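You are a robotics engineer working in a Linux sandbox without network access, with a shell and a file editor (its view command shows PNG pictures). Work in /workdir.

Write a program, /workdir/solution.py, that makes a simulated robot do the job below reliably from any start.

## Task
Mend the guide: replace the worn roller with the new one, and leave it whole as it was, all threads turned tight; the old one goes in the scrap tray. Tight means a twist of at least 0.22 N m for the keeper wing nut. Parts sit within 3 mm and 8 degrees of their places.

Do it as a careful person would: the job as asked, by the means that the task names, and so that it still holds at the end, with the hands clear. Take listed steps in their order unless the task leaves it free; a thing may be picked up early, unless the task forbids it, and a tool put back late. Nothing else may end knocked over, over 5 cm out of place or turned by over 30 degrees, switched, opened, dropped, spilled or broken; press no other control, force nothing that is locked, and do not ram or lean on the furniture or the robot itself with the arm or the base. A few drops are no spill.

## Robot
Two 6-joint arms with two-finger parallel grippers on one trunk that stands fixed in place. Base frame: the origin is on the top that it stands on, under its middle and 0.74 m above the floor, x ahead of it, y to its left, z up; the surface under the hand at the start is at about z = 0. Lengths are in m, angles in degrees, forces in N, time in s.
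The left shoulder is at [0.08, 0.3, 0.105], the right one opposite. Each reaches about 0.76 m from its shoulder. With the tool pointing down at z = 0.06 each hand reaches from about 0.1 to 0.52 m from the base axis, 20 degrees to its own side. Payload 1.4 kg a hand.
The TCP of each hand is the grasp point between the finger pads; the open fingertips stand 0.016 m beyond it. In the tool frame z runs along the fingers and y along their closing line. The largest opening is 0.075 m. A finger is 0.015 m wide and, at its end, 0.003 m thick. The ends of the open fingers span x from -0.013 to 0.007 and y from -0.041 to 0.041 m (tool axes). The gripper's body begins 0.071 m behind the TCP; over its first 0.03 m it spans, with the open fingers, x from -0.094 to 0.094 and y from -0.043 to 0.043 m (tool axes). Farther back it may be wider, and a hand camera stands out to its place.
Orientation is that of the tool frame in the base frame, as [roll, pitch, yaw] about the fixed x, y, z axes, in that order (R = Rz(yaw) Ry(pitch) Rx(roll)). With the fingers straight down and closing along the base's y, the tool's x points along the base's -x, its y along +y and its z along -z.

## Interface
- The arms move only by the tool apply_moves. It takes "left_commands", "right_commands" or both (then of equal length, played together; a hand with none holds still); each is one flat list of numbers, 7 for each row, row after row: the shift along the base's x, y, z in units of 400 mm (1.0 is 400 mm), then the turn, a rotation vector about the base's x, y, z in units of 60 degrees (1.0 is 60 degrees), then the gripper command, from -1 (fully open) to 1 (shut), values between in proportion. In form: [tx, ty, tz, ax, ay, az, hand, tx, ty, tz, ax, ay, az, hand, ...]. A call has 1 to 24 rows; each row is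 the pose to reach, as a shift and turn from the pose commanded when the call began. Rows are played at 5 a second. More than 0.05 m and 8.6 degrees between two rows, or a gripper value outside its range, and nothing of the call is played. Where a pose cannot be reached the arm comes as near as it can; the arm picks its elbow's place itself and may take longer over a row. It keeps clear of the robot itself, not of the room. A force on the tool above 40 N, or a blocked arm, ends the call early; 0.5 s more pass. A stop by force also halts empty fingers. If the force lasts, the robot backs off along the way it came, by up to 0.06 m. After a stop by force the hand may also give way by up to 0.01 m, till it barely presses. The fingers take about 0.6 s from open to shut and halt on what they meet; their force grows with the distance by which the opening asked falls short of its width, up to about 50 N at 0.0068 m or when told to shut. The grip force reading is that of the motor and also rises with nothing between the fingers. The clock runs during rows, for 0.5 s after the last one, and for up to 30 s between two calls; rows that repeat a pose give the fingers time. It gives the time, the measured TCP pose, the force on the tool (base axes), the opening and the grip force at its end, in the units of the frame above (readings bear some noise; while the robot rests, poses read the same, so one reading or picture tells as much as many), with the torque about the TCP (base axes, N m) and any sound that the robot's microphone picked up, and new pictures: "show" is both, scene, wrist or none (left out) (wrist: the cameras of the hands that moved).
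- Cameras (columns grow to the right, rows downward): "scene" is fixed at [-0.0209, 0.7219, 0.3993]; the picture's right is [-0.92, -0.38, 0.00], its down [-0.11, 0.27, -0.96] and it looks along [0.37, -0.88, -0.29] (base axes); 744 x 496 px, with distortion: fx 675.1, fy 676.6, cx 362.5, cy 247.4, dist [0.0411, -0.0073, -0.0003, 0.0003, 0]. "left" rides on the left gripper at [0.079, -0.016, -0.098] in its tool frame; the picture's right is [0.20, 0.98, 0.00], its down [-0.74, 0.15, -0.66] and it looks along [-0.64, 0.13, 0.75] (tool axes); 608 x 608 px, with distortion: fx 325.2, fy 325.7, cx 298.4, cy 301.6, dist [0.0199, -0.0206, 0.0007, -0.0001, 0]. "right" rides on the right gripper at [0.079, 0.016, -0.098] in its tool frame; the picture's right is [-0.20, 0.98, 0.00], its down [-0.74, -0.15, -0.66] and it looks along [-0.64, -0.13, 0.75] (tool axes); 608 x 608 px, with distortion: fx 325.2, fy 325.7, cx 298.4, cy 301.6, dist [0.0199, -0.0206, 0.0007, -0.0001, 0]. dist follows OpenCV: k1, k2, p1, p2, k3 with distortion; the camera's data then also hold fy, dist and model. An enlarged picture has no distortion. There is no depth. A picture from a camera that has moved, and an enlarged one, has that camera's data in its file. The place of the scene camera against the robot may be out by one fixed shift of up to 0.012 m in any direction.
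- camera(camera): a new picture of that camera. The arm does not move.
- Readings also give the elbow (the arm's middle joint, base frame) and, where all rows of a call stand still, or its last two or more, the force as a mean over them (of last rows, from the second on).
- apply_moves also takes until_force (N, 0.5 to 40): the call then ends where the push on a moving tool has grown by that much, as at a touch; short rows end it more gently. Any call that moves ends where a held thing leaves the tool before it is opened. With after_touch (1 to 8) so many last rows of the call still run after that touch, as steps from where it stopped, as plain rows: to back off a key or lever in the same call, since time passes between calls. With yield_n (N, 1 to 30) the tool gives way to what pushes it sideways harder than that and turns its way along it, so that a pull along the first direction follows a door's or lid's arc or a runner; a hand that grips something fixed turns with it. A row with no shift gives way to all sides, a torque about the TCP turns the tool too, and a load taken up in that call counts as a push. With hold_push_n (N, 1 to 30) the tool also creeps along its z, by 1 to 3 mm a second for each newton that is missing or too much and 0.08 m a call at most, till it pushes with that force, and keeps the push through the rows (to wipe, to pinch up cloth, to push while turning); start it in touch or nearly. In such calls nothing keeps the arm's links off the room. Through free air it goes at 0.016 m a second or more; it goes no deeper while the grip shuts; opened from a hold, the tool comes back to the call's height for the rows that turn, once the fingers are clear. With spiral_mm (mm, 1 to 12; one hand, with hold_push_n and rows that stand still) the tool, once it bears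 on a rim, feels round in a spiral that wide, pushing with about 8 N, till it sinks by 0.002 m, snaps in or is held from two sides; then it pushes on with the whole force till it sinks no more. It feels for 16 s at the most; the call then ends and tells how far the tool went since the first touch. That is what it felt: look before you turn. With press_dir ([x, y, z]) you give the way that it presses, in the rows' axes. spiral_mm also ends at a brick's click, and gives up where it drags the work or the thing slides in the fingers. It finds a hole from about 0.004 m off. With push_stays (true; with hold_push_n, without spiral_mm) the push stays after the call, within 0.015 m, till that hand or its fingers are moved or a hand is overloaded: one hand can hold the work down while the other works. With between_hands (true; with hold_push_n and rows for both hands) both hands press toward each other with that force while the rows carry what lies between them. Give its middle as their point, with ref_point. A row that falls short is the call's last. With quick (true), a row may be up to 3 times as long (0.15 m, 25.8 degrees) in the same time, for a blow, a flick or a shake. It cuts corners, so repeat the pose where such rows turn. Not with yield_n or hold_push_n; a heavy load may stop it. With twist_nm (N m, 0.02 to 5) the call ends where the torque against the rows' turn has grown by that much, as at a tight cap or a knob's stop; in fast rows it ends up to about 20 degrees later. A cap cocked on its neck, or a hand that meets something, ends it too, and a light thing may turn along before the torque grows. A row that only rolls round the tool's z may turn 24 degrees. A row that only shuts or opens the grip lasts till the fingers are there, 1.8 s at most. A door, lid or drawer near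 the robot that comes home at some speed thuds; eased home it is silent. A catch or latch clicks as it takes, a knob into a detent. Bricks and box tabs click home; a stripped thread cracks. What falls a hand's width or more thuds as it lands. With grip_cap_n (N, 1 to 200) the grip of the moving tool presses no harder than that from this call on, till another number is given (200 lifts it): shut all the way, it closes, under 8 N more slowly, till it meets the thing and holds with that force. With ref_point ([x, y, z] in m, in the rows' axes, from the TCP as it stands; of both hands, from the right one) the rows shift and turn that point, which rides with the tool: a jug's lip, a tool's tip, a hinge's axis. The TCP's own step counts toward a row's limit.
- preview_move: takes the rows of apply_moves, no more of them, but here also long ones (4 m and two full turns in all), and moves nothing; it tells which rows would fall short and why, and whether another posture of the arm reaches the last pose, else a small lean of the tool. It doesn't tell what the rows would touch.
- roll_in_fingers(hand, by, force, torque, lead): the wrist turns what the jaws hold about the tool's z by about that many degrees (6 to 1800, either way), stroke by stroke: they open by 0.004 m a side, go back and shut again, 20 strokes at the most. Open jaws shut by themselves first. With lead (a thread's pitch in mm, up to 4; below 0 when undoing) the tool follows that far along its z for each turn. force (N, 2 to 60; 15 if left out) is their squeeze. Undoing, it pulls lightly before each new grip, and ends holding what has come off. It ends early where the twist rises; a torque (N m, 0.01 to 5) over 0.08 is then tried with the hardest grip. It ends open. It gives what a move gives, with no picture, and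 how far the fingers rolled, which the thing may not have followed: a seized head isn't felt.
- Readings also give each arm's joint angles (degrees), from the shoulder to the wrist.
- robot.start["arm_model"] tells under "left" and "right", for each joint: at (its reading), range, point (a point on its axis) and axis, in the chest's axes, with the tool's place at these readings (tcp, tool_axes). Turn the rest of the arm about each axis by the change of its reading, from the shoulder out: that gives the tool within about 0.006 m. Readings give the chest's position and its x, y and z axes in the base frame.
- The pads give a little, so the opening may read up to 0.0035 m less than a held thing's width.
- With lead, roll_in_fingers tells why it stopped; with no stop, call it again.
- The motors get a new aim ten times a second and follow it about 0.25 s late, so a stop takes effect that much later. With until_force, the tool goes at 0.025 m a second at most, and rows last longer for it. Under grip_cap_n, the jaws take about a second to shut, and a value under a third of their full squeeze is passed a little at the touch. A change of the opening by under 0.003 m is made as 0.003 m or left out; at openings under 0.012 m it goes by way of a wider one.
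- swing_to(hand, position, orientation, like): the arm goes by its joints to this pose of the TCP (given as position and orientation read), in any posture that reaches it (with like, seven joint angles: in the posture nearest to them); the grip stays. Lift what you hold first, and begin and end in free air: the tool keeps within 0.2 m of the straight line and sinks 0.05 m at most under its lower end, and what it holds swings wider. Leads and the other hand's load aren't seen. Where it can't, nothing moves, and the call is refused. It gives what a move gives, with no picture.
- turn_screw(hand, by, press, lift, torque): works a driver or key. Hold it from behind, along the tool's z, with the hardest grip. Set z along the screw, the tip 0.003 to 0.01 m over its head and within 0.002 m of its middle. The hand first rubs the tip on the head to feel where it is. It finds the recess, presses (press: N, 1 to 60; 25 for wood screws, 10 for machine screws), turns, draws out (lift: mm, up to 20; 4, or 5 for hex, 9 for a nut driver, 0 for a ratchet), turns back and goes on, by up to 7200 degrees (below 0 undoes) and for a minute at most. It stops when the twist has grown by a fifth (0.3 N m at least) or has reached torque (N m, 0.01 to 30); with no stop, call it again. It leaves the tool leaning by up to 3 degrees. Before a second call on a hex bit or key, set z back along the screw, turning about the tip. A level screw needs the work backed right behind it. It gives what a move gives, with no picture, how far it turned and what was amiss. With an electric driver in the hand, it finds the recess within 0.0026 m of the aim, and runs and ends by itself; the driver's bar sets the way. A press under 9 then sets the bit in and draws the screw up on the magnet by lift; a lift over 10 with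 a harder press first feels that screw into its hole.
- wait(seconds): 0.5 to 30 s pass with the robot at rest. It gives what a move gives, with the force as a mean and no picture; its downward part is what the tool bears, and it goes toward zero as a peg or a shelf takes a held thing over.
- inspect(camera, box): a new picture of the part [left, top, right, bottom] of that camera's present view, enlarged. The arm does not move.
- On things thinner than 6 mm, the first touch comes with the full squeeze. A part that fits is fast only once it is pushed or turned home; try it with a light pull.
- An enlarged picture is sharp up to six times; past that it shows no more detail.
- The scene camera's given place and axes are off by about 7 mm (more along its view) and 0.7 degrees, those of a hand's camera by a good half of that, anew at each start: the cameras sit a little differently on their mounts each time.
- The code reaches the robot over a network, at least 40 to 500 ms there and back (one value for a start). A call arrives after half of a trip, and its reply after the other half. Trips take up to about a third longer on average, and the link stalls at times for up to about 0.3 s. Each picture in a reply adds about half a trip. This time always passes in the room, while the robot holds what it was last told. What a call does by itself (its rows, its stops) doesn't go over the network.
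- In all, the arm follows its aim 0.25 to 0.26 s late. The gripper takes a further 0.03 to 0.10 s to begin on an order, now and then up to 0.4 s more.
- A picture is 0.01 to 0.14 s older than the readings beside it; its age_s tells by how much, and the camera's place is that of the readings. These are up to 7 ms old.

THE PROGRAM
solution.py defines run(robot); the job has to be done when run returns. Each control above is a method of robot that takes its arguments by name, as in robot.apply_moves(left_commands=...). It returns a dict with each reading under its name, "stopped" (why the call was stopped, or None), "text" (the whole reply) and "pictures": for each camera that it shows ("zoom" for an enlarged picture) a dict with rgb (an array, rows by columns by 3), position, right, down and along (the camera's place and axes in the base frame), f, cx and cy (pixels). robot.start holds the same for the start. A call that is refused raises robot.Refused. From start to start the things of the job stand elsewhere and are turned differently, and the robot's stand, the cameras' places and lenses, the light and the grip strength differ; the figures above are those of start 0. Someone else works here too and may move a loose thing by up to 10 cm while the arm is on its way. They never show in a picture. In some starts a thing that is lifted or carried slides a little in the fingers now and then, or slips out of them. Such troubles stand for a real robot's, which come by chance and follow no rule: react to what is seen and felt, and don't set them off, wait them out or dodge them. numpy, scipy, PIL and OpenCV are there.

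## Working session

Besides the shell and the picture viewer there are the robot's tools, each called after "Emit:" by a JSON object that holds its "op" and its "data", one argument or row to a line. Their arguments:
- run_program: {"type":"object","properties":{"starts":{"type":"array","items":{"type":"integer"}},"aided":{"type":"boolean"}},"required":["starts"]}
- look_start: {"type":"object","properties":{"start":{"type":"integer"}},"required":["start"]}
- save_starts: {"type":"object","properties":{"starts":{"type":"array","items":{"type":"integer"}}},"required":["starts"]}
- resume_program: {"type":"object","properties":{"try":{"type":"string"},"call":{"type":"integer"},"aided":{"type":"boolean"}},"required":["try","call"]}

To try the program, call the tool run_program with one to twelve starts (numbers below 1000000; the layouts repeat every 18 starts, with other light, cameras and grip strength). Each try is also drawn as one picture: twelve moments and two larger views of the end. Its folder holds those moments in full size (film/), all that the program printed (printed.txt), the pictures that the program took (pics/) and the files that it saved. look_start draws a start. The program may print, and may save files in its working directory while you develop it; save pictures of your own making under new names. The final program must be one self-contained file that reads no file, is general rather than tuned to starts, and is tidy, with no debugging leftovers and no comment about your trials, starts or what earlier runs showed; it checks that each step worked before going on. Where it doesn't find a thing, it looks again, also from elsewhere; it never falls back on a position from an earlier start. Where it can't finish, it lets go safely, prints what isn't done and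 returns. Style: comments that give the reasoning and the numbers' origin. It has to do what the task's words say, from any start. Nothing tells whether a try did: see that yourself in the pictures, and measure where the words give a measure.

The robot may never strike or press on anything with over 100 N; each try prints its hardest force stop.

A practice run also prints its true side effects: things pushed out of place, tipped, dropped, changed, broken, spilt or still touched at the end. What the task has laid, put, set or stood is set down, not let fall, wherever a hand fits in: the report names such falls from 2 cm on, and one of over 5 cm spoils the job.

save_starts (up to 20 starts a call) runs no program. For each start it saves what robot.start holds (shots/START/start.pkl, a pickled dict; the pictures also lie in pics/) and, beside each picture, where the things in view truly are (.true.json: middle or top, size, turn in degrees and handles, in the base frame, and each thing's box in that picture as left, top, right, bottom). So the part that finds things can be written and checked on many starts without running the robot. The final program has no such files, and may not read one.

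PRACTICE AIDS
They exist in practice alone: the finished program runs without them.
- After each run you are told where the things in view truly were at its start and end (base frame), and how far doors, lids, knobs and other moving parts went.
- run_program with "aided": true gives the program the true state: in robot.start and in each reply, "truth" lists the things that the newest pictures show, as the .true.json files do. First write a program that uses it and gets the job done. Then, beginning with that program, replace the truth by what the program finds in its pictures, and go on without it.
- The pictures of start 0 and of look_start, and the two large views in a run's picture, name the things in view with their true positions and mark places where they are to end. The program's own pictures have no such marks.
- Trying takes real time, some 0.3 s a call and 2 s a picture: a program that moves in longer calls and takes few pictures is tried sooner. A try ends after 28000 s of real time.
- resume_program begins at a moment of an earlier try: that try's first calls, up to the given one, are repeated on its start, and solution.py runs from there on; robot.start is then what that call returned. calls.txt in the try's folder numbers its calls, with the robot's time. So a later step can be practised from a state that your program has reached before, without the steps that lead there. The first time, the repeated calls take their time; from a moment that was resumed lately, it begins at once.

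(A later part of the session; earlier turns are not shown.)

Emit:
{"op": "run_program", "data": {
  "starts": [36,37,38,39,40,44,45,47,48,49,53,67],
  "aided": true
}}

```text
start 36: the program ran to its end; ended at 1911 s after 777 calls; force stops 0; side effects: none; picture: runs/022_start36/film.png
truly, at the start (base frame, m): bronze washer middle [0.34, 0.119, 0.078], turned -90.0 degrees; bronze washer middle [0.34, 0.031, 0.078], turned -90.0 degrees; new roller middle [0.253, -0.154, 0.032], turned -54.0 degrees; new roller middle [0.34, 0.031, 0.052], turned -90.0 degrees; keeper plate middle [0.34, 0.075, 0.088], turned -90.0 degrees; spacer collar middle [0.34, 0.119, 0.096], turned -90.0 degrees; spacer collar middle [0.34, 0.031, 0.096], turned -90.0 degrees; keeper wing nut middle [0.34, 0.119, 0.111], turned -90.0 degrees; keeper wing nut middle [0.34, 0.031, 0.111], turned -90.0 degrees; worn roller middle [0.34, 0.119, 0.052], turned -90.0 degrees; guide scrap top [0.4, -0.16, 0.014], turned -90.0 degrees; scrap tray middle [0.4, -0.16, 0.024], turned -90.0 degrees; guide bracket middle [0.345, 0.075, 0.062], turned -90.0 degrees; gate guide kitting board middle [0.325, 0.075, 0.008], turned -90.0 degrees; guide leaflet middle [0.59, 0.075, 0.133], turned -90.0 degrees; green work t-shirt middle [0.293, 0.642, 0.044], its own corners (two of the hem, then the upper outer ends) [[0.387, 0.65, 0.003], [0.283, 0.624, 0.002], [0.374, 0.771, 0.012], [0.362, 0.583, 0.001]], the middle of its top edge [0.183, 0.674, 0.005], 12% lying open
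truly, at the end (base frame, m): bronze washer middle [0.34, 0.12, 0.078], turned -89.0 degrees; bronze washer middle [0.339, 0.032, 0.078], turned -90.0 degrees; new roller middle [0.34, 0.12, 0.052], turned -6.0 degrees; new roller middle [0.339, 0.032, 0.052], turned -90.0 degrees; keeper plate middle [0.34, 0.075, 0.088], turned -90.0 degrees; spacer collar middle [0.34, 0.119, 0.096], turned -90.0 degrees; spacer collar middle [0.34, 0.031, 0.096], turned -90.0 degrees; keeper wing nut middle [0.339, 0.12, 0.111], turned -89.0 degrees; keeper wing nut middle [0.339, 0.032, 0.111], turned -91.0 degrees; worn roller middle [0.4, -0.159, 0.036], turned -123.0 degrees; guide scrap top [0.4, -0.16, 0.014], turned -90.0 degrees; scrap tray middle [0.4, -0.16, 0.024], turned -90.0 degrees; guide bracket middle [0.344, 0.076, 0.062], turned -90.0 degrees; gate guide kitting board middle [0.325, 0.075, 0.008], turned -90.0 degrees; guide leaflet middle [0.59, 0.075, 0.133], turned -90.0 degrees; green work t-shirt middle [0.293, 0.642, 0.044], its own corners (two of the hem, then the upper outer ends) [[0.387, 0.65, 0.003], [0.283, 0.624, 0.002], [0.374, 0.771, 0.012], [0.362, 0.583, 0.001]], the middle of its top edge [0.183, 0.674, 0.005], 12% lying open
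Trouble: the keeper plate slipped out of the fingers
Trouble: the keeper plate slipped out of the fingers

start 37: the program ran to its end; ended at 1583 s after 667 calls; force stops 0; side effects: none; picture: runs/022_start37/film.png
truly, at the start (base frame, m): new roller middle [0.235, -0.2, 0.032], turned 125.0 degrees; new roller middle [0.39, -0.019, 0.052], turned -90.0 degrees; keeper plate middle [0.39, 0.025, 0.088], turned -90.0 degrees; spacer collar middle [0.39, 0.069, 0.096], turned -90.0 degrees; spacer collar middle [0.39, -0.019, 0.096], turned -90.0 degrees; keeper wing nut middle [0.39, 0.069, 0.111], turned -90.0 degrees; keeper wing nut middle [0.39, -0.019, 0.111], turned -90.0 degrees; worn roller middle [0.39, 0.069, 0.052], turned -90.0 degrees; guide scrap top [0.373, -0.201, 0.014], turned 6.0 degrees; scrap tray middle [0.373, -0.201, 0.024], turned 6.0 degrees; guide bracket middle [0.395, 0.025, 0.062], turned -90.0 degrees; gate guide kitting board middle [0.375, 0.025, 0.008], turned -90.0 degrees; green work t-shirt middle [0.343, 0.592, 0.044], its own corners (two of the hem, then the upper outer ends) [[0.437, 0.6, 0.003], [0.333, 0.574, 0.002], [0.424, 0.721, 0.012], [0.412, 0.533, 0.001]], the middle of its top edge [0.233, 0.624, 0.005], 12% lying open; guide leaflet middle [0.648, 0.039, 0.133], turned -89.0 degrees
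truly, at the end (base frame, m): bronze washer middle [0.39, 0.069, 0.078], turned -89.0 degrees; bronze washer middle [0.39, -0.019, 0.078], turned -90.0 degrees; new roller middle [0.39, 0.069, 0.052], turned 144.0 degrees; new roller middle [0.39, -0.019, 0.052], turned -90.0 degrees; keeper plate middle [0.39, 0.025, 0.088], turned -90.0 degrees; spacer collar middle [0.39, 0.068, 0.096], turned -97.0 degrees; spacer collar middle [0.391, -0.018, 0.096], turned -99.0 degrees; keeper wing nut middle [0.39, 0.069, 0.111], turned -94.0 degrees; keeper wing nut middle [0.39, -0.019, 0.111], turned -86.0 degrees; worn roller middle [0.372, -0.2, 0.036], turned -119.0 degrees; guide scrap top [0.373, -0.201, 0.014], turned 6.0 degrees; scrap tray middle [0.373, -0.201, 0.024], turned 6.0 degrees; guide bracket middle [0.395, 0.025, 0.062], turned -90.0 degrees; gate guide kitting board middle [0.375, 0.025, 0.008], turned -90.0 degrees; guide leaflet middle [0.648, 0.039, 0.133], turned -89.0 degrees

start 38: the program ran to its end; ended at 1466 s after 638 calls; force stops 0; side effects: none; picture: runs/022_start38/film.png
truly, at the start (base frame, m): bronze washer middle [0.34, 0.069, 0.078], turned -90.0 degrees; bronze washer middle [0.34, -0.019, 0.078], turned -90.0 degrees; new roller middle [0.265, -0.232, 0.032], turned 66.0 degrees; new roller middle [0.34, -0.019, 0.052], turned -90.0 degrees; keeper plate middle [0.34, 0.025, 0.088], turned -90.0 degrees; spacer collar middle [0.34, 0.069, 0.096], turned -90.0 degrees; spacer collar middle [0.34, -0.019, 0.096], turned -90.0 degrees; keeper wing nut middle [0.34, 0.069, 0.111], turned -90.0 degrees; keeper wing nut middle [0.34, -0.019, 0.111], turned -90.0 degrees; worn roller middle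 [0.34, 0.069, 0.052], turned -90.0 degrees; guide scrap top [0.4, -0.21, 0.014], turned -90.0 degrees; scrap tray middle [0.4, -0.21, 0.024], turned -90.0 degrees; guide bracket middle [0.345, 0.025, 0.062], turned -90.0 degrees; gate guide kitting board middle [0.325, 0.025, 0.008], turned -90.0 degrees; green work t-shirt middle [0.293, 0.592, 0.044], its own corners (two of the hem, then the upper outer ends) [[0.387, 0.6, 0.003], [0.283, 0.574, 0.002], [0.374, 0.721, 0.012], [0.362, 0.533, 0.001]], the middle of its top edge [0.183, 0.624, 0.005], 12% lying open; guide leaflet middle [0.59, 0.025, 0.133], turned -90.0 degrees
truly, at the end (base frame, m): bronze washer middle [0.34, 0.069, 0.078], turned -89.0 degrees; bronze washer middle [0.34, -0.019, 0.078], turned -90.0 degrees; new roller middle [0.34, 0.069, 0.052], turned 76.0 degrees; new roller middle [0.34, -0.019, 0.052], turned -90.0 degrees; keeper plate middle [0.34, 0.025, 0.088], turned -90.0 degrees; spacer collar middle [0.341, 0.069, 0.096], turned -90.0 degrees; spacer collar middle [0.34, -0.019, 0.096], turned -90.0 degrees; keeper wing nut middle [0.34, 0.069, 0.111], turned -93.0 degrees; keeper wing nut middle [0.34, -0.019, 0.111], turned -89.0 degrees; worn roller middle [0.401, -0.21, 0.036], turned -129.0 degrees; guide scrap top [0.4, -0.21, 0.014], turned -90.0 degrees; scrap tray middle [0.4, -0.21, 0.024], turned -90.0 degrees; guide bracket middle [0.345, 0.025, 0.062], turned -90.0 degrees; green work t-shirt middle [0.293, 0.592, 0.044], its own corners (two of the hem, then the upper outer ends) [[0.387, 0.6, 0.003], [0.283, 0.574, 0.002], [0.374, 0.721, 0.012], [0.362, 0.533, 0.001]], the middle of its top edge [0.183, 0.624, 0.005], 12% lying open; gate guide kitting board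 middle [0.325, 0.025, 0.008], turned -90.0 degrees; guide leaflet middle [0.59, 0.025, 0.133], turned -90.0 degrees

start 39: the program ran to its end; ended at 1448 s after 671 calls; force stops 0; side effects: none; picture: runs/022_start39/film.png
truly, at the start (base frame, m): bronze washer middle [0.39, 0.169, 0.078], turned -90.0 degrees; bronze washer middle [0.39, 0.081, 0.078], turned -90.0 degrees; new roller middle [0.199, -0.087, 0.028], turned -127.0 degrees; new roller middle [0.39, 0.081, 0.052], turned -90.0 degrees; keeper plate middle [0.39, 0.125, 0.088], turned -90.0 degrees; spacer collar middle [0.39, 0.169, 0.096], turned -90.0 degrees; spacer collar middle [0.39, 0.081, 0.096], turned -90.0 degrees; keeper wing nut middle [0.39, 0.169, 0.111], turned -90.0 degrees; keeper wing nut middle [0.39, 0.081, 0.111], turned -90.0 degrees; worn roller middle [0.39, 0.169, 0.052], turned -90.0 degrees; guide scrap top [0.45, -0.11, 0.014], turned -90.0 degrees; guide bracket middle [0.395, 0.125, 0.062], turned -90.0 degrees; gate guide kitting board middle [0.375, 0.125, 0.008], turned -90.0 degrees; scrap tray middle [0.45, -0.11, 0.024], turned -90.0 degrees; guide leaflet middle [0.64, 0.125, 0.133], turned -90.0 degrees; green work t-shirt middle [0.343, 0.692, 0.044], its own corners (two of the hem, then the upper outer ends) [[0.437, 0.7, 0.003], [0.333, 0.674, 0.002], [0.424, 0.821, 0.012], [0.412, 0.633, 0.001]], the middle of its top edge [0.233, 0.724, 0.005], 12% lying open
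truly, at the end (base frame, m): bronze washer middle [0.39, 0.169, 0.078], turned -92.0 degrees; bronze washer middle [0.39, 0.081, 0.078], turned -90.0 degrees; new roller middle [0.39, 0.169, 0.052], turned -79.0 degrees; new roller middle [0.39, 0.081, 0.052], turned -90.0 degrees; keeper plate middle [0.389, 0.126, 0.088], turned -90.0 degrees; spacer collar middle [0.39, 0.17, 0.096], turned -94.0 degrees; spacer collar middle [0.39, 0.081, 0.096], turned -90.0 degrees; keeper wing nut middle [0.39, 0.169, 0.111], turned -91.0 degrees; keeper wing nut middle [0.39, 0.081, 0.111], turned -91.0 degrees; worn roller middle [0.451, -0.109, 0.036], turned -158.0 degrees; guide scrap top [0.45, -0.11, 0.014], turned -90.0 degrees; guide bracket middle [0.395, 0.125, 0.062], turned -90.0 degrees; gate guide kitting board middle [0.375, 0.125, 0.008], turned -90.0 degrees; scrap tray middle [0.45, -0.11, 0.024], turned -90.0 degrees; guide leaflet middle [0.64, 0.125, 0.133], turned -90.0 degrees; green work t-shirt middle [0.343, 0.692, 0.044], its own corners (two of the hem, then the upper outer ends) [[0.437, 0.7, 0.003], [0.333, 0.674, 0.002], [0.424, 0.821, 0.012], [0.412, 0.633, 0.001]], the middle of its top edge [0.233, 0.724, 0.005], 12% lying open

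start 40: the program ran to its end; ended at 1757 s after 686 calls; force stops 0; side effects: none; picture: runs/022_start40/film.png
truly, at the start (base frame, m): new roller middle [0.221, -0.152, 0.032], turned -36.0 degrees; new roller middle [0.34, 0.031, 0.052], turned -90.0 degrees; keeper plate middle [0.34, 0.075, 0.088], turned -90.0 degrees; spacer collar middle [0.34, 0.119, 0.096], turned -90.0 degrees; spacer collar middle [0.34, 0.031, 0.096], turned -90.0 degrees; keeper wing nut middle [0.34, 0.119, 0.111], turned -90.0 degrees; keeper wing nut middle [0.34, 0.031, 0.111], turned -90.0 degrees; worn roller middle [0.34, 0.119, 0.052], turned -90.0 degrees; guide scrap top [0.4, -0.16, 0.014], turned -90.0 degrees; scrap tray middle [0.4, -0.16, 0.024], turned -90.0 degrees; guide bracket middle [0.345, 0.075, 0.062], turned -90.0 degrees; gate guide kitting board middle [0.325, 0.075, 0.008], turned -90.0 degrees; guide leaflet middle [0.593, 0.059, 0.133], turned -91.0 degrees; green work t-shirt middle [0.293, 0.642, 0.044], its own corners (two of the hem, then the upper outer ends) [[0.387, 0.65, 0.003], [0.283, 0.624, 0.002], [0.374, 0.771, 0.012], [0.362, 0.583, 0.001]], the middle of its top edge [0.183, 0.674, 0.005], 12% lying open
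truly, at the end (base frame, m): bronze washer middle [0.34, 0.119, 0.078], turned -33.0 degrees; bronze washer middle [0.34, 0.031, 0.078], turned -90.0 degrees; new roller middle [0.34, 0.119, 0.052], turned -24.0 degrees; new roller middle [0.34, 0.031, 0.052], turned -90.0 degrees; keeper plate middle [0.341, 0.075, 0.088], turned -90.0 degrees; spacer collar middle [0.341, 0.12, 0.096], turned -89.0 degrees; spacer collar middle [0.34, 0.031, 0.096], turned -90.0 degrees; keeper wing nut middle [0.34, 0.119, 0.111], turned -94.0 degrees; keeper wing nut middle [0.34, 0.031, 0.111], turned -92.0 degrees; worn roller middle [0.402, -0.16, 0.036], turned -124.0 degrees; guide scrap top [0.4, -0.16, 0.014], turned -90.0 degrees; scrap tray middle [0.4, -0.16, 0.024], turned -90.0 degrees; guide bracket middle [0.345, 0.075, 0.062], turned -90.0 degrees; gate guide kitting board middle [0.325, 0.075, 0.008], turned -90.0 degrees; green work t-shirt middle [0.293, 0.642, 0.044], its own corners (two of the hem, then the upper outer ends) [[0.387, 0.65, 0.003], [0.283, 0.624, 0.002], [0.374, 0.771, 0.012], [0.362, 0.583, 0.001]], the middle of its top edge [0.183, 0.674, 0.005], 12% lying open; guide leaflet middle [0.593, 0.059, 0.133], turned -91.0 degrees
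Trouble: the worn roller sticks on its post
Trouble: the washer slipped out of the fingers

start 44: the program ran to its end; ended at 1665 s after 638 calls; force stops 0; side effects: none; picture: runs/022_start44/film.png
truly, at the start (base frame, m): bronze washer middle [0.39, 0.169, 0.026], turned -90.0 degrees; bronze washer middle [0.39, 0.081, 0.026], turned -90.0 degrees; bronze washer middle [0.39, 0.169, 0.078], turned -90.0 degrees; bronze washer middle [0.39, 0.081, 0.078], turned -90.0 degrees; new roller middle [0.234, -0.095, 0.032], turned 123.0 degrees; new roller middle [0.39, 0.081, 0.052], turned -90.0 degrees; keeper plate middle [0.39, 0.125, 0.088], turned -90.0 degrees; spacer collar middle [0.39, 0.169, 0.096], turned -90.0 degrees; spacer collar middle [0.39, 0.081, 0.096], turned -90.0 degrees; keeper wing nut middle [0.39, 0.169, 0.111], turned -90.0 degrees; keeper wing nut middle [0.39, 0.081, 0.111], turned -90.0 degrees; worn roller middle [0.39, 0.169, 0.052], turned -90.0 degrees; guide scrap top [0.45, -0.11, 0.014], turned -90.0 degrees; guide bracket middle [0.395, 0.125, 0.062], turned -90.0 degrees; gate guide kitting board middle [0.375, 0.125, 0.008], turned -90.0 degrees; scrap tray middle [0.45, -0.11, 0.024], turned -90.0 degrees
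truly, at the end (base frame, m): bronze washer middle [0.39, 0.169, 0.026], turned -90.0 degrees; bronze washer middle [0.39, 0.081, 0.026], turned -90.0 degrees; bronze washer middle [0.39, 0.169, 0.078], turned -92.0 degrees; bronze washer middle [0.39, 0.081, 0.078], turned -90.0 degrees; new roller middle [0.39, 0.169, 0.052], turned 167.0 degrees; new roller middle [0.39, 0.081, 0.052], turned -90.0 degrees; keeper plate middle [0.389, 0.126, 0.088], turned -90.0 degrees; spacer collar middle [0.391, 0.169, 0.096], turned -97.0 degrees; spacer collar middle [0.39, 0.081, 0.096], turned -90.0 degrees; keeper wing nut middle [0.39, 0.169, 0.111], turned -89.0 degrees; keeper wing nut middle [0.39, 0.081, 0.111], turned -91.0 degrees; worn roller middle [0.451, -0.109, 0.036], turned -155.0 degrees; guide scrap top [0.45, -0.11, 0.014], turned -90.0 degrees; guide bracket middle [0.395, 0.125, 0.062], turned -90.0 degrees; gate guide kitting board middle [0.375, 0.125, 0.008], turned -90.0 degrees; scrap tray middle [0.45, -0.11, 0.024], turned -90.0 degrees

start 45: the program ran to its end; ended at 1592 s after 686 calls; force stops 0; side effects: none; picture: runs/022_start45/film.png
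truly, at the start (base frame, m): bronze washer middle [0.34, 0.069, 0.026], turned -90.0 degrees; bronze washer middle [0.34, -0.019, 0.026], turned -90.0 degrees; bronze washer middle [0.34, 0.069, 0.078], turned -90.0 degrees; bronze washer middle [0.34, -0.019, 0.078], turned -90.0 degrees; new roller middle [0.34, -0.019, 0.052], turned -90.0 degrees; keeper plate middle [0.34, 0.025, 0.088], turned -90.0 degrees; spacer collar middle [0.34, 0.069, 0.096], turned -90.0 degrees; spacer collar middle [0.34, -0.019, 0.096], turned -90.0 degrees; keeper wing nut middle [0.34, 0.069, 0.111], turned -90.0 degrees; keeper wing nut middle [0.34, -0.019, 0.111], turned -90.0 degrees; worn roller middle [0.34, 0.069, 0.052], turned -90.0 degrees; guide scrap top [0.4, -0.21, 0.014], turned -90.0 degrees; scrap tray middle [0.4, -0.21, 0.024], turned -90.0 degrees; guide bracket middle [0.345, 0.025, 0.062], turned -90.0 degrees; gate guide kitting board middle [0.325, 0.025, 0.008], turned -90.0 degrees; green work t-shirt middle [0.293, 0.592, 0.044], its own corners (two of the hem, then the upper outer ends) [[0.387, 0.6, 0.003], [0.283, 0.574, 0.002], [0.374, 0.721, 0.012], [0.362, 0.533, 0.001]], the middle of its top edge [0.183, 0.624, 0.005], 12% lying open
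truly, at the end (base frame, m): bronze washer middle [0.339, 0.069, 0.026], turned -90.0 degrees; bronze washer middle [0.339, -0.019, 0.026], turned -90.0 degrees; bronze washer middle [0.339, 0.069, 0.078], turned -85.0 degrees; bronze washer middle [0.339, -0.019, 0.078], turned -90.0 degrees; new roller middle [0.34, 0.069, 0.052], turned 180.0 degrees; new roller middle [0.339, -0.019, 0.052], turned -90.0 degrees; keeper plate middle [0.34, 0.024, 0.088], turned -90.0 degrees; spacer collar middle [0.338, 0.069, 0.096], turned -100.0 degrees; spacer collar middle [0.34, -0.019, 0.096], turned -89.0 degrees; keeper wing nut middle [0.339, 0.069, 0.111], turned -89.0 degrees; keeper wing nut middle [0.339, -0.019, 0.111], turned -89.0 degrees; worn roller middle [0.399, -0.209, 0.036], turned -128.0 degrees; guide scrap top [0.4, -0.21, 0.014], turned -90.0 degrees; scrap tray middle [0.4, -0.21, 0.024], turned -90.0 degrees; guide bracket middle [0.344, 0.025, 0.062], turned -90.0 degrees; gate guide kitting board middle [0.325, 0.025, 0.008], turned -90.0 degrees
Trouble: the washer slipped out of the fingers

start 47: the program ran to its end; ended at 1887 s after 687 calls; force stops 0; side effects: none; picture: runs/022_start47/film.png
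truly, at the start (base frame, m): bronze washer middle [0.39, 0.119, 0.026], turned -90.0 degrees; bronze washer middle [0.39, 0.031, 0.026], turned -90.0 degrees; bronze washer middle [0.39, 0.119, 0.078], turned -90.0 degrees; bronze washer middle [0.39, 0.031, 0.078], turned -90.0 degrees; new roller middle [0.39, 0.031, 0.052], turned -90.0 degrees; keeper plate middle [0.39, 0.075, 0.088], turned -90.0 degrees; spacer collar middle [0.39, 0.119, 0.096], turned -90.0 degrees; spacer collar middle [0.39, 0.031, 0.096], turned -90.0 degrees; keeper wing nut middle [0.39, 0.119, 0.111], turned -90.0 degrees; keeper wing nut middle [0.39, 0.031, 0.111], turned -90.0 degrees; worn roller middle [0.39, 0.119, 0.052], turned -90.0 degrees; guide scrap top [0.45, -0.16, 0.014], turned -90.0 degrees; scrap tray middle [0.45, -0.16, 0.024], turned -90.0 degrees; guide bracket middle [0.395, 0.075, 0.062], turned -90.0 degrees; gate guide kitting board middle [0.375, 0.075, 0.008], turned -90.0 degrees; green work t-shirt middle [0.343, 0.642, 0.044], its own corners (two of the hem, then the upper outer ends) [[0.437, 0.65, 0.003], [0.333, 0.624, 0.002], [0.424, 0.771, 0.012], [0.412, 0.583, 0.001]], the middle of its top edge [0.233, 0.674, 0.005], 12% lying open
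truly, at the end (base frame, m): bronze washer middle [0.39, 0.119, 0.026], turned -90.0 degrees; bronze washer middle [0.389, 0.031, 0.026], turned -90.0 degrees; bronze washer middle [0.39, 0.119, 0.078], turned -91.0 degrees; bronze washer middle [0.389, 0.031, 0.078], turned -90.0 degrees; new roller middle [0.39, 0.119, 0.052], turned -105.0 degrees; new roller middle [0.389, 0.031, 0.052], turned -90.0 degrees; keeper plate middle [0.389, 0.076, 0.088], turned -90.0 degrees; spacer collar middle [0.39, 0.119, 0.096], turned -90.0 degrees; spacer collar middle [0.389, 0.032, 0.096], turned -90.0 degrees; keeper wing nut middle [0.39, 0.119, 0.111], turned -92.0 degrees; keeper wing nut middle [0.389, 0.031, 0.111], turned -90.0 degrees; worn roller middle [0.449, -0.16, 0.036], turned -155.0 degrees; guide scrap top [0.45, -0.16, 0.014], turned -90.0 degrees; scrap tray middle [0.45, -0.16, 0.024], turned -90.0 degrees; guide bracket middle [0.395, 0.075, 0.062], turned -90.0 degrees; gate guide kitting board middle [0.375, 0.075, 0.008], turned -90.0 degrees

start 48: the program ran to its end; ended at 1651 s after 688 calls; force stops 0; side effects: none; picture: runs/022_start48/film.png
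truly, at the start (base frame, m): bronze washer middle [0.39, 0.119, 0.026], turned -90.0 degrees; bronze washer middle [0.39, 0.031, 0.026], turned -90.0 degrees; bronze washer middle [0.39, 0.119, 0.078], turned -90.0 degrees; bronze washer middle [0.39, 0.031, 0.078], turned -90.0 degrees; new roller middle [0.273, -0.064, 0.032], turned 50.0 degrees; new roller middle [0.39, 0.031, 0.052], turned -90.0 degrees; keeper plate middle [0.39, 0.075, 0.088], turned -90.0 degrees; spacer collar middle [0.39, 0.119, 0.096], turned -90.0 degrees; spacer collar middle [0.39, 0.031, 0.096], turned -90.0 degrees; keeper wing nut middle [0.39, 0.119, 0.111], turned -90.0 degrees; keeper wing nut middle [0.39, 0.031, 0.111], turned -90.0 degrees; worn roller middle [0.39, 0.119, 0.052], turned -90.0 degrees; guide scrap top [0.45, -0.16, 0.014], turned -90.0 degrees; scrap tray middle [0.45, -0.16, 0.024], turned -90.0 degrees; guide bracket middle [0.395, 0.075, 0.062], turned -90.0 degrees; gate guide kitting board middle [0.375, 0.075, 0.008], turned -90.0 degrees
truly, at the end (base frame, m): bronze washer middle [0.39, 0.119, 0.026], turned -90.0 degrees; bronze washer middle [0.39, 0.031, 0.026], turned -90.0 degrees; bronze washer middle [0.39, 0.119, 0.078], turned -91.0 degrees; bronze washer middle [0.39, 0.031, 0.078], turned -90.0 degrees; new roller middle [0.39, 0.119, 0.052], turned 80.0 degrees; new roller middle [0.39, 0.031, 0.052], turned -90.0 degrees; keeper plate middle [0.39, 0.075, 0.088], turned -90.0 degrees; spacer collar middle [0.39, 0.119, 0.096], turned -87.0 degrees; spacer collar middle [0.391, 0.031, 0.096], turned -87.0 degrees; keeper wing nut middle [0.39, 0.119, 0.111], turned -92.0 degrees; keeper wing nut middle [0.39, 0.031, 0.111],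 turned -93.0 degrees; worn roller middle [0.451, -0.16, 0.036], turned -151.0 degrees; guide scrap top [0.45, -0.16, 0.014], turned -90.0 degrees; scrap tray middle [0.45, -0.16, 0.024], turned -90.0 degrees; guide bracket middle [0.395, 0.075, 0.062], turned -90.0 degrees; gate guide kitting board middle [0.375, 0.075, 0.008], turned -90.0 degrees

start 49: the program ran to its end; ended at 1416 s after 631 calls; force stops 0; side effects: none; picture: runs/022_start49/film.png
truly, at the start (base frame, m): bronze washer middle [0.39, 0.219, 0.078], turned -90.0 degrees; bronze washer middle [0.39, 0.131, 0.078], turned -90.0 degrees; new roller middle [0.39, 0.131, 0.052], turned -90.0 degrees; keeper plate middle [0.39, 0.175, 0.088], turned -90.0 degrees; spacer collar middle [0.39, 0.219, 0.096], turned -90.0 degrees; spacer collar middle [0.39, 0.131, 0.096], turned -90.0 degrees; keeper wing nut middle [0.39, 0.219, 0.111], turned -90.0 degrees; keeper wing nut middle [0.39, 0.131, 0.111], turned -90.0 degrees; worn roller middle [0.39, 0.219, 0.052], turned -90.0 degrees; guide scrap top [0.45, -0.06, 0.014], turned -90.0 degrees; guide bracket middle [0.395, 0.175, 0.062], turned -90.0 degrees; gate guide kitting board middle [0.375, 0.175, 0.008], turned -90.0 degrees; scrap tray middle [0.45, -0.06, 0.024], turned -90.0 degrees; guide leaflet middle [0.64, 0.175, 0.133], turned -90.0 degrees
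truly, at the end (base frame, m): bronze washer middle [0.39, 0.22, 0.078], turned -90.0 degrees; bronze washer middle [0.39, 0.131, 0.078], turned -90.0 degrees; new roller middle [0.39, 0.219, 0.052], turned -57.0 degrees; new roller middle [0.39, 0.131, 0.052], turned -90.0 degrees; keeper plate middle [0.391, 0.176, 0.088], turned -90.0 degrees; spacer collar middle [0.391, 0.22, 0.096], turned -91.0 degrees; spacer collar middle [0.39, 0.132, 0.096], turned -90.0 degrees; keeper wing nut middle [0.39, 0.219, 0.111], turned -89.0 degrees; keeper wing nut middle [0.39, 0.131, 0.111], turned -92.0 degrees; worn roller middle [0.449, -0.061, 0.036], turned -157.0 degrees; guide scrap top [0.45, -0.06, 0.014], turned -90.0 degrees; guide bracket middle [0.395, 0.175, 0.062], turned -90.0 degrees; gate guide kitting board middle [0.375, 0.175, 0.008], turned -90.0 degrees; scrap tray middle [0.45, -0.06, 0.024], turned -90.0 degrees; guide leaflet middle [0.64, 0.175, 0.133], turned -90.0 degrees

start 53: the program ran to its end; ended at 1531 s after 643 calls; force stops 0; side effects: none; picture: runs/022_start53/film.png
truly, at the start (base frame, m): bronze washer middle [0.39, 0.119, 0.026], turned -90.0 degrees; bronze washer middle [0.39, 0.031, 0.026], turned -90.0 degrees; bronze washer middle [0.39, 0.119, 0.078], turned -90.0 degrees; bronze washer middle [0.39, 0.031, 0.078], turned -90.0 degrees; new roller middle [0.39, 0.031, 0.052], turned -90.0 degrees; keeper plate middle [0.39, 0.075, 0.088], turned -90.0 degrees; spacer collar middle [0.39, 0.119, 0.096], turned -90.0 degrees; spacer collar middle [0.39, 0.031, 0.096], turned -90.0 degrees; keeper wing nut middle [0.39, 0.119, 0.111], turned -90.0 degrees; keeper wing nut middle [0.39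, 0.031, 0.111], turned -90.0 degrees; worn roller middle [0.39, 0.119, 0.052], turned -90.0 degrees; guide scrap top [0.45, -0.16, 0.014], turned -90.0 degrees; scrap tray middle [0.45, -0.16, 0.024], turned -90.0 degrees; guide bracket middle [0.395, 0.075, 0.062], turned -90.0 degrees; gate guide kitting board middle [0.375, 0.075, 0.008], turned -90.0 degrees; guide leaflet middle [0.647, 0.065, 0.133], turned -91.0 degrees
truly, at the end (base frame, m): bronze washer middle [0.39, 0.119, 0.026], turned -90.0 degrees; bronze washer middle [0.39, 0.031, 0.026], turned -90.0 degrees; bronze washer middle [0.39, 0.12, 0.078], turned -90.0 degrees; bronze washer middle [0.39, 0.031, 0.078], turned -90.0 degrees; new roller middle [0.39, 0.119, 0.052], turned -18.0 degrees; new roller middle [0.39, 0.031, 0.052], turned -90.0 degrees; keeper plate middle [0.389, 0.076, 0.088], turned -90.0 degrees; spacer collar middle [0.391, 0.119, 0.096], turned -90.0 degrees; spacer collar middle [0.39, 0.031, 0.096], turned -90.0 degrees; keeper wing nut middle [0.39, 0.119, 0.111], turned -87.0 degrees; keeper wing nut middle [0.39, 0.031, 0.111], turned -88.0 degrees; worn roller middle [0.45, -0.16, 0.036], turned -156.0 degrees; guide scrap top [0.45, -0.16, 0.014], turned -90.0 degrees; scrap tray middle [0.45, -0.16, 0.024], turned -90.0 degrees; guide bracket middle [0.395, 0.075, 0.062], turned -90.0 degrees; gate guide kitting board middle [0.375, 0.075, 0.008], turned -90.0 degrees

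start 67: the program ran to its end; ended at 1393 s after 641 calls; force stops 0; side effects: none; picture: runs/022_start67/film.png
truly, at the start (base frame, m): bronze washer middle [0.39, 0.219, 0.026], turned -90.0 degrees; bronze washer middle [0.39, 0.131, 0.026], turned -90.0 degrees; bronze washer middle [0.39, 0.219, 0.078], turned -90.0 degrees; bronze washer middle [0.39, 0.131, 0.078], turned -90.0 degrees; new roller middle [0.26, -0.01, 0.032], turned -99.0 degrees; new roller middle [0.39, 0.131, 0.052], turned -90.0 degrees; keeper plate middle [0.39, 0.175, 0.088], turned -90.0 degrees; spacer collar middle [0.39, 0.219, 0.096], turned -90.0 degrees; spacer collar middle [0.39, 0.131, 0.096], turned -90.0 degrees; keeper wing nut middle [0.39, 0.219, 0.111], turned -90.0 degrees; keeper wing nut middle [0.39, 0.131, 0.111], turned -90.0 degrees; worn roller middle [0.39, 0.219, 0.052], turned -90.0 degrees; guide bracket middle [0.395, 0.175, 0.062], turned -90.0 degrees; gate guide kitting board middle [0.375, 0.175, 0.008], turned -90.0 degrees; scrap tray middle [0.45, -0.06, 0.024], turned -90.0 degrees; guide leaflet middle [0.64, 0.175, 0.133], turned -90.0 degrees
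truly, at the end (base frame, m): bronze washer middle [0.39, 0.219, 0.026], turned -90.0 degrees; bronze washer middle [0.39, 0.131, 0.026], turned -90.0 degrees; bronze washer middle [0.39, 0.219, 0.078], turned -89.0 degrees; bronze washer middle [0.39, 0.131, 0.078], turned -90.0 degrees; new roller middle [0.39, 0.219, 0.052], turned -57.0 degrees; new roller middle [0.39, 0.131, 0.052], turned -90.0 degrees; keeper plate middle [0.389, 0.176, 0.088], turned -90.0 degrees; spacer collar middle [0.391, 0.22, 0.096], turned -91.0 degrees; spacer collar middle [0.389, 0.132, 0.096], turned -159.0 degrees; keeper wing nut middle [0.39, 0.219, 0.111], turned -94.0 degrees; keeper wing nut middle [0.39, 0.131, 0.111], turned -90.0 degrees; worn roller middle [0.449, -0.062, 0.036], turned -157.0 degrees; guide scrap top [0.45, -0.06, 0.014], turned -90.0 degrees; guide bracket middle [0.395, 0.175, 0.062], turned -90.0 degrees; gate guide kitting board middle [0.375, 0.175, 0.008], turned -90.0 degrees; scrap tray middle [0.45, -0.06, 0.024], turned -90.0 degrees
```

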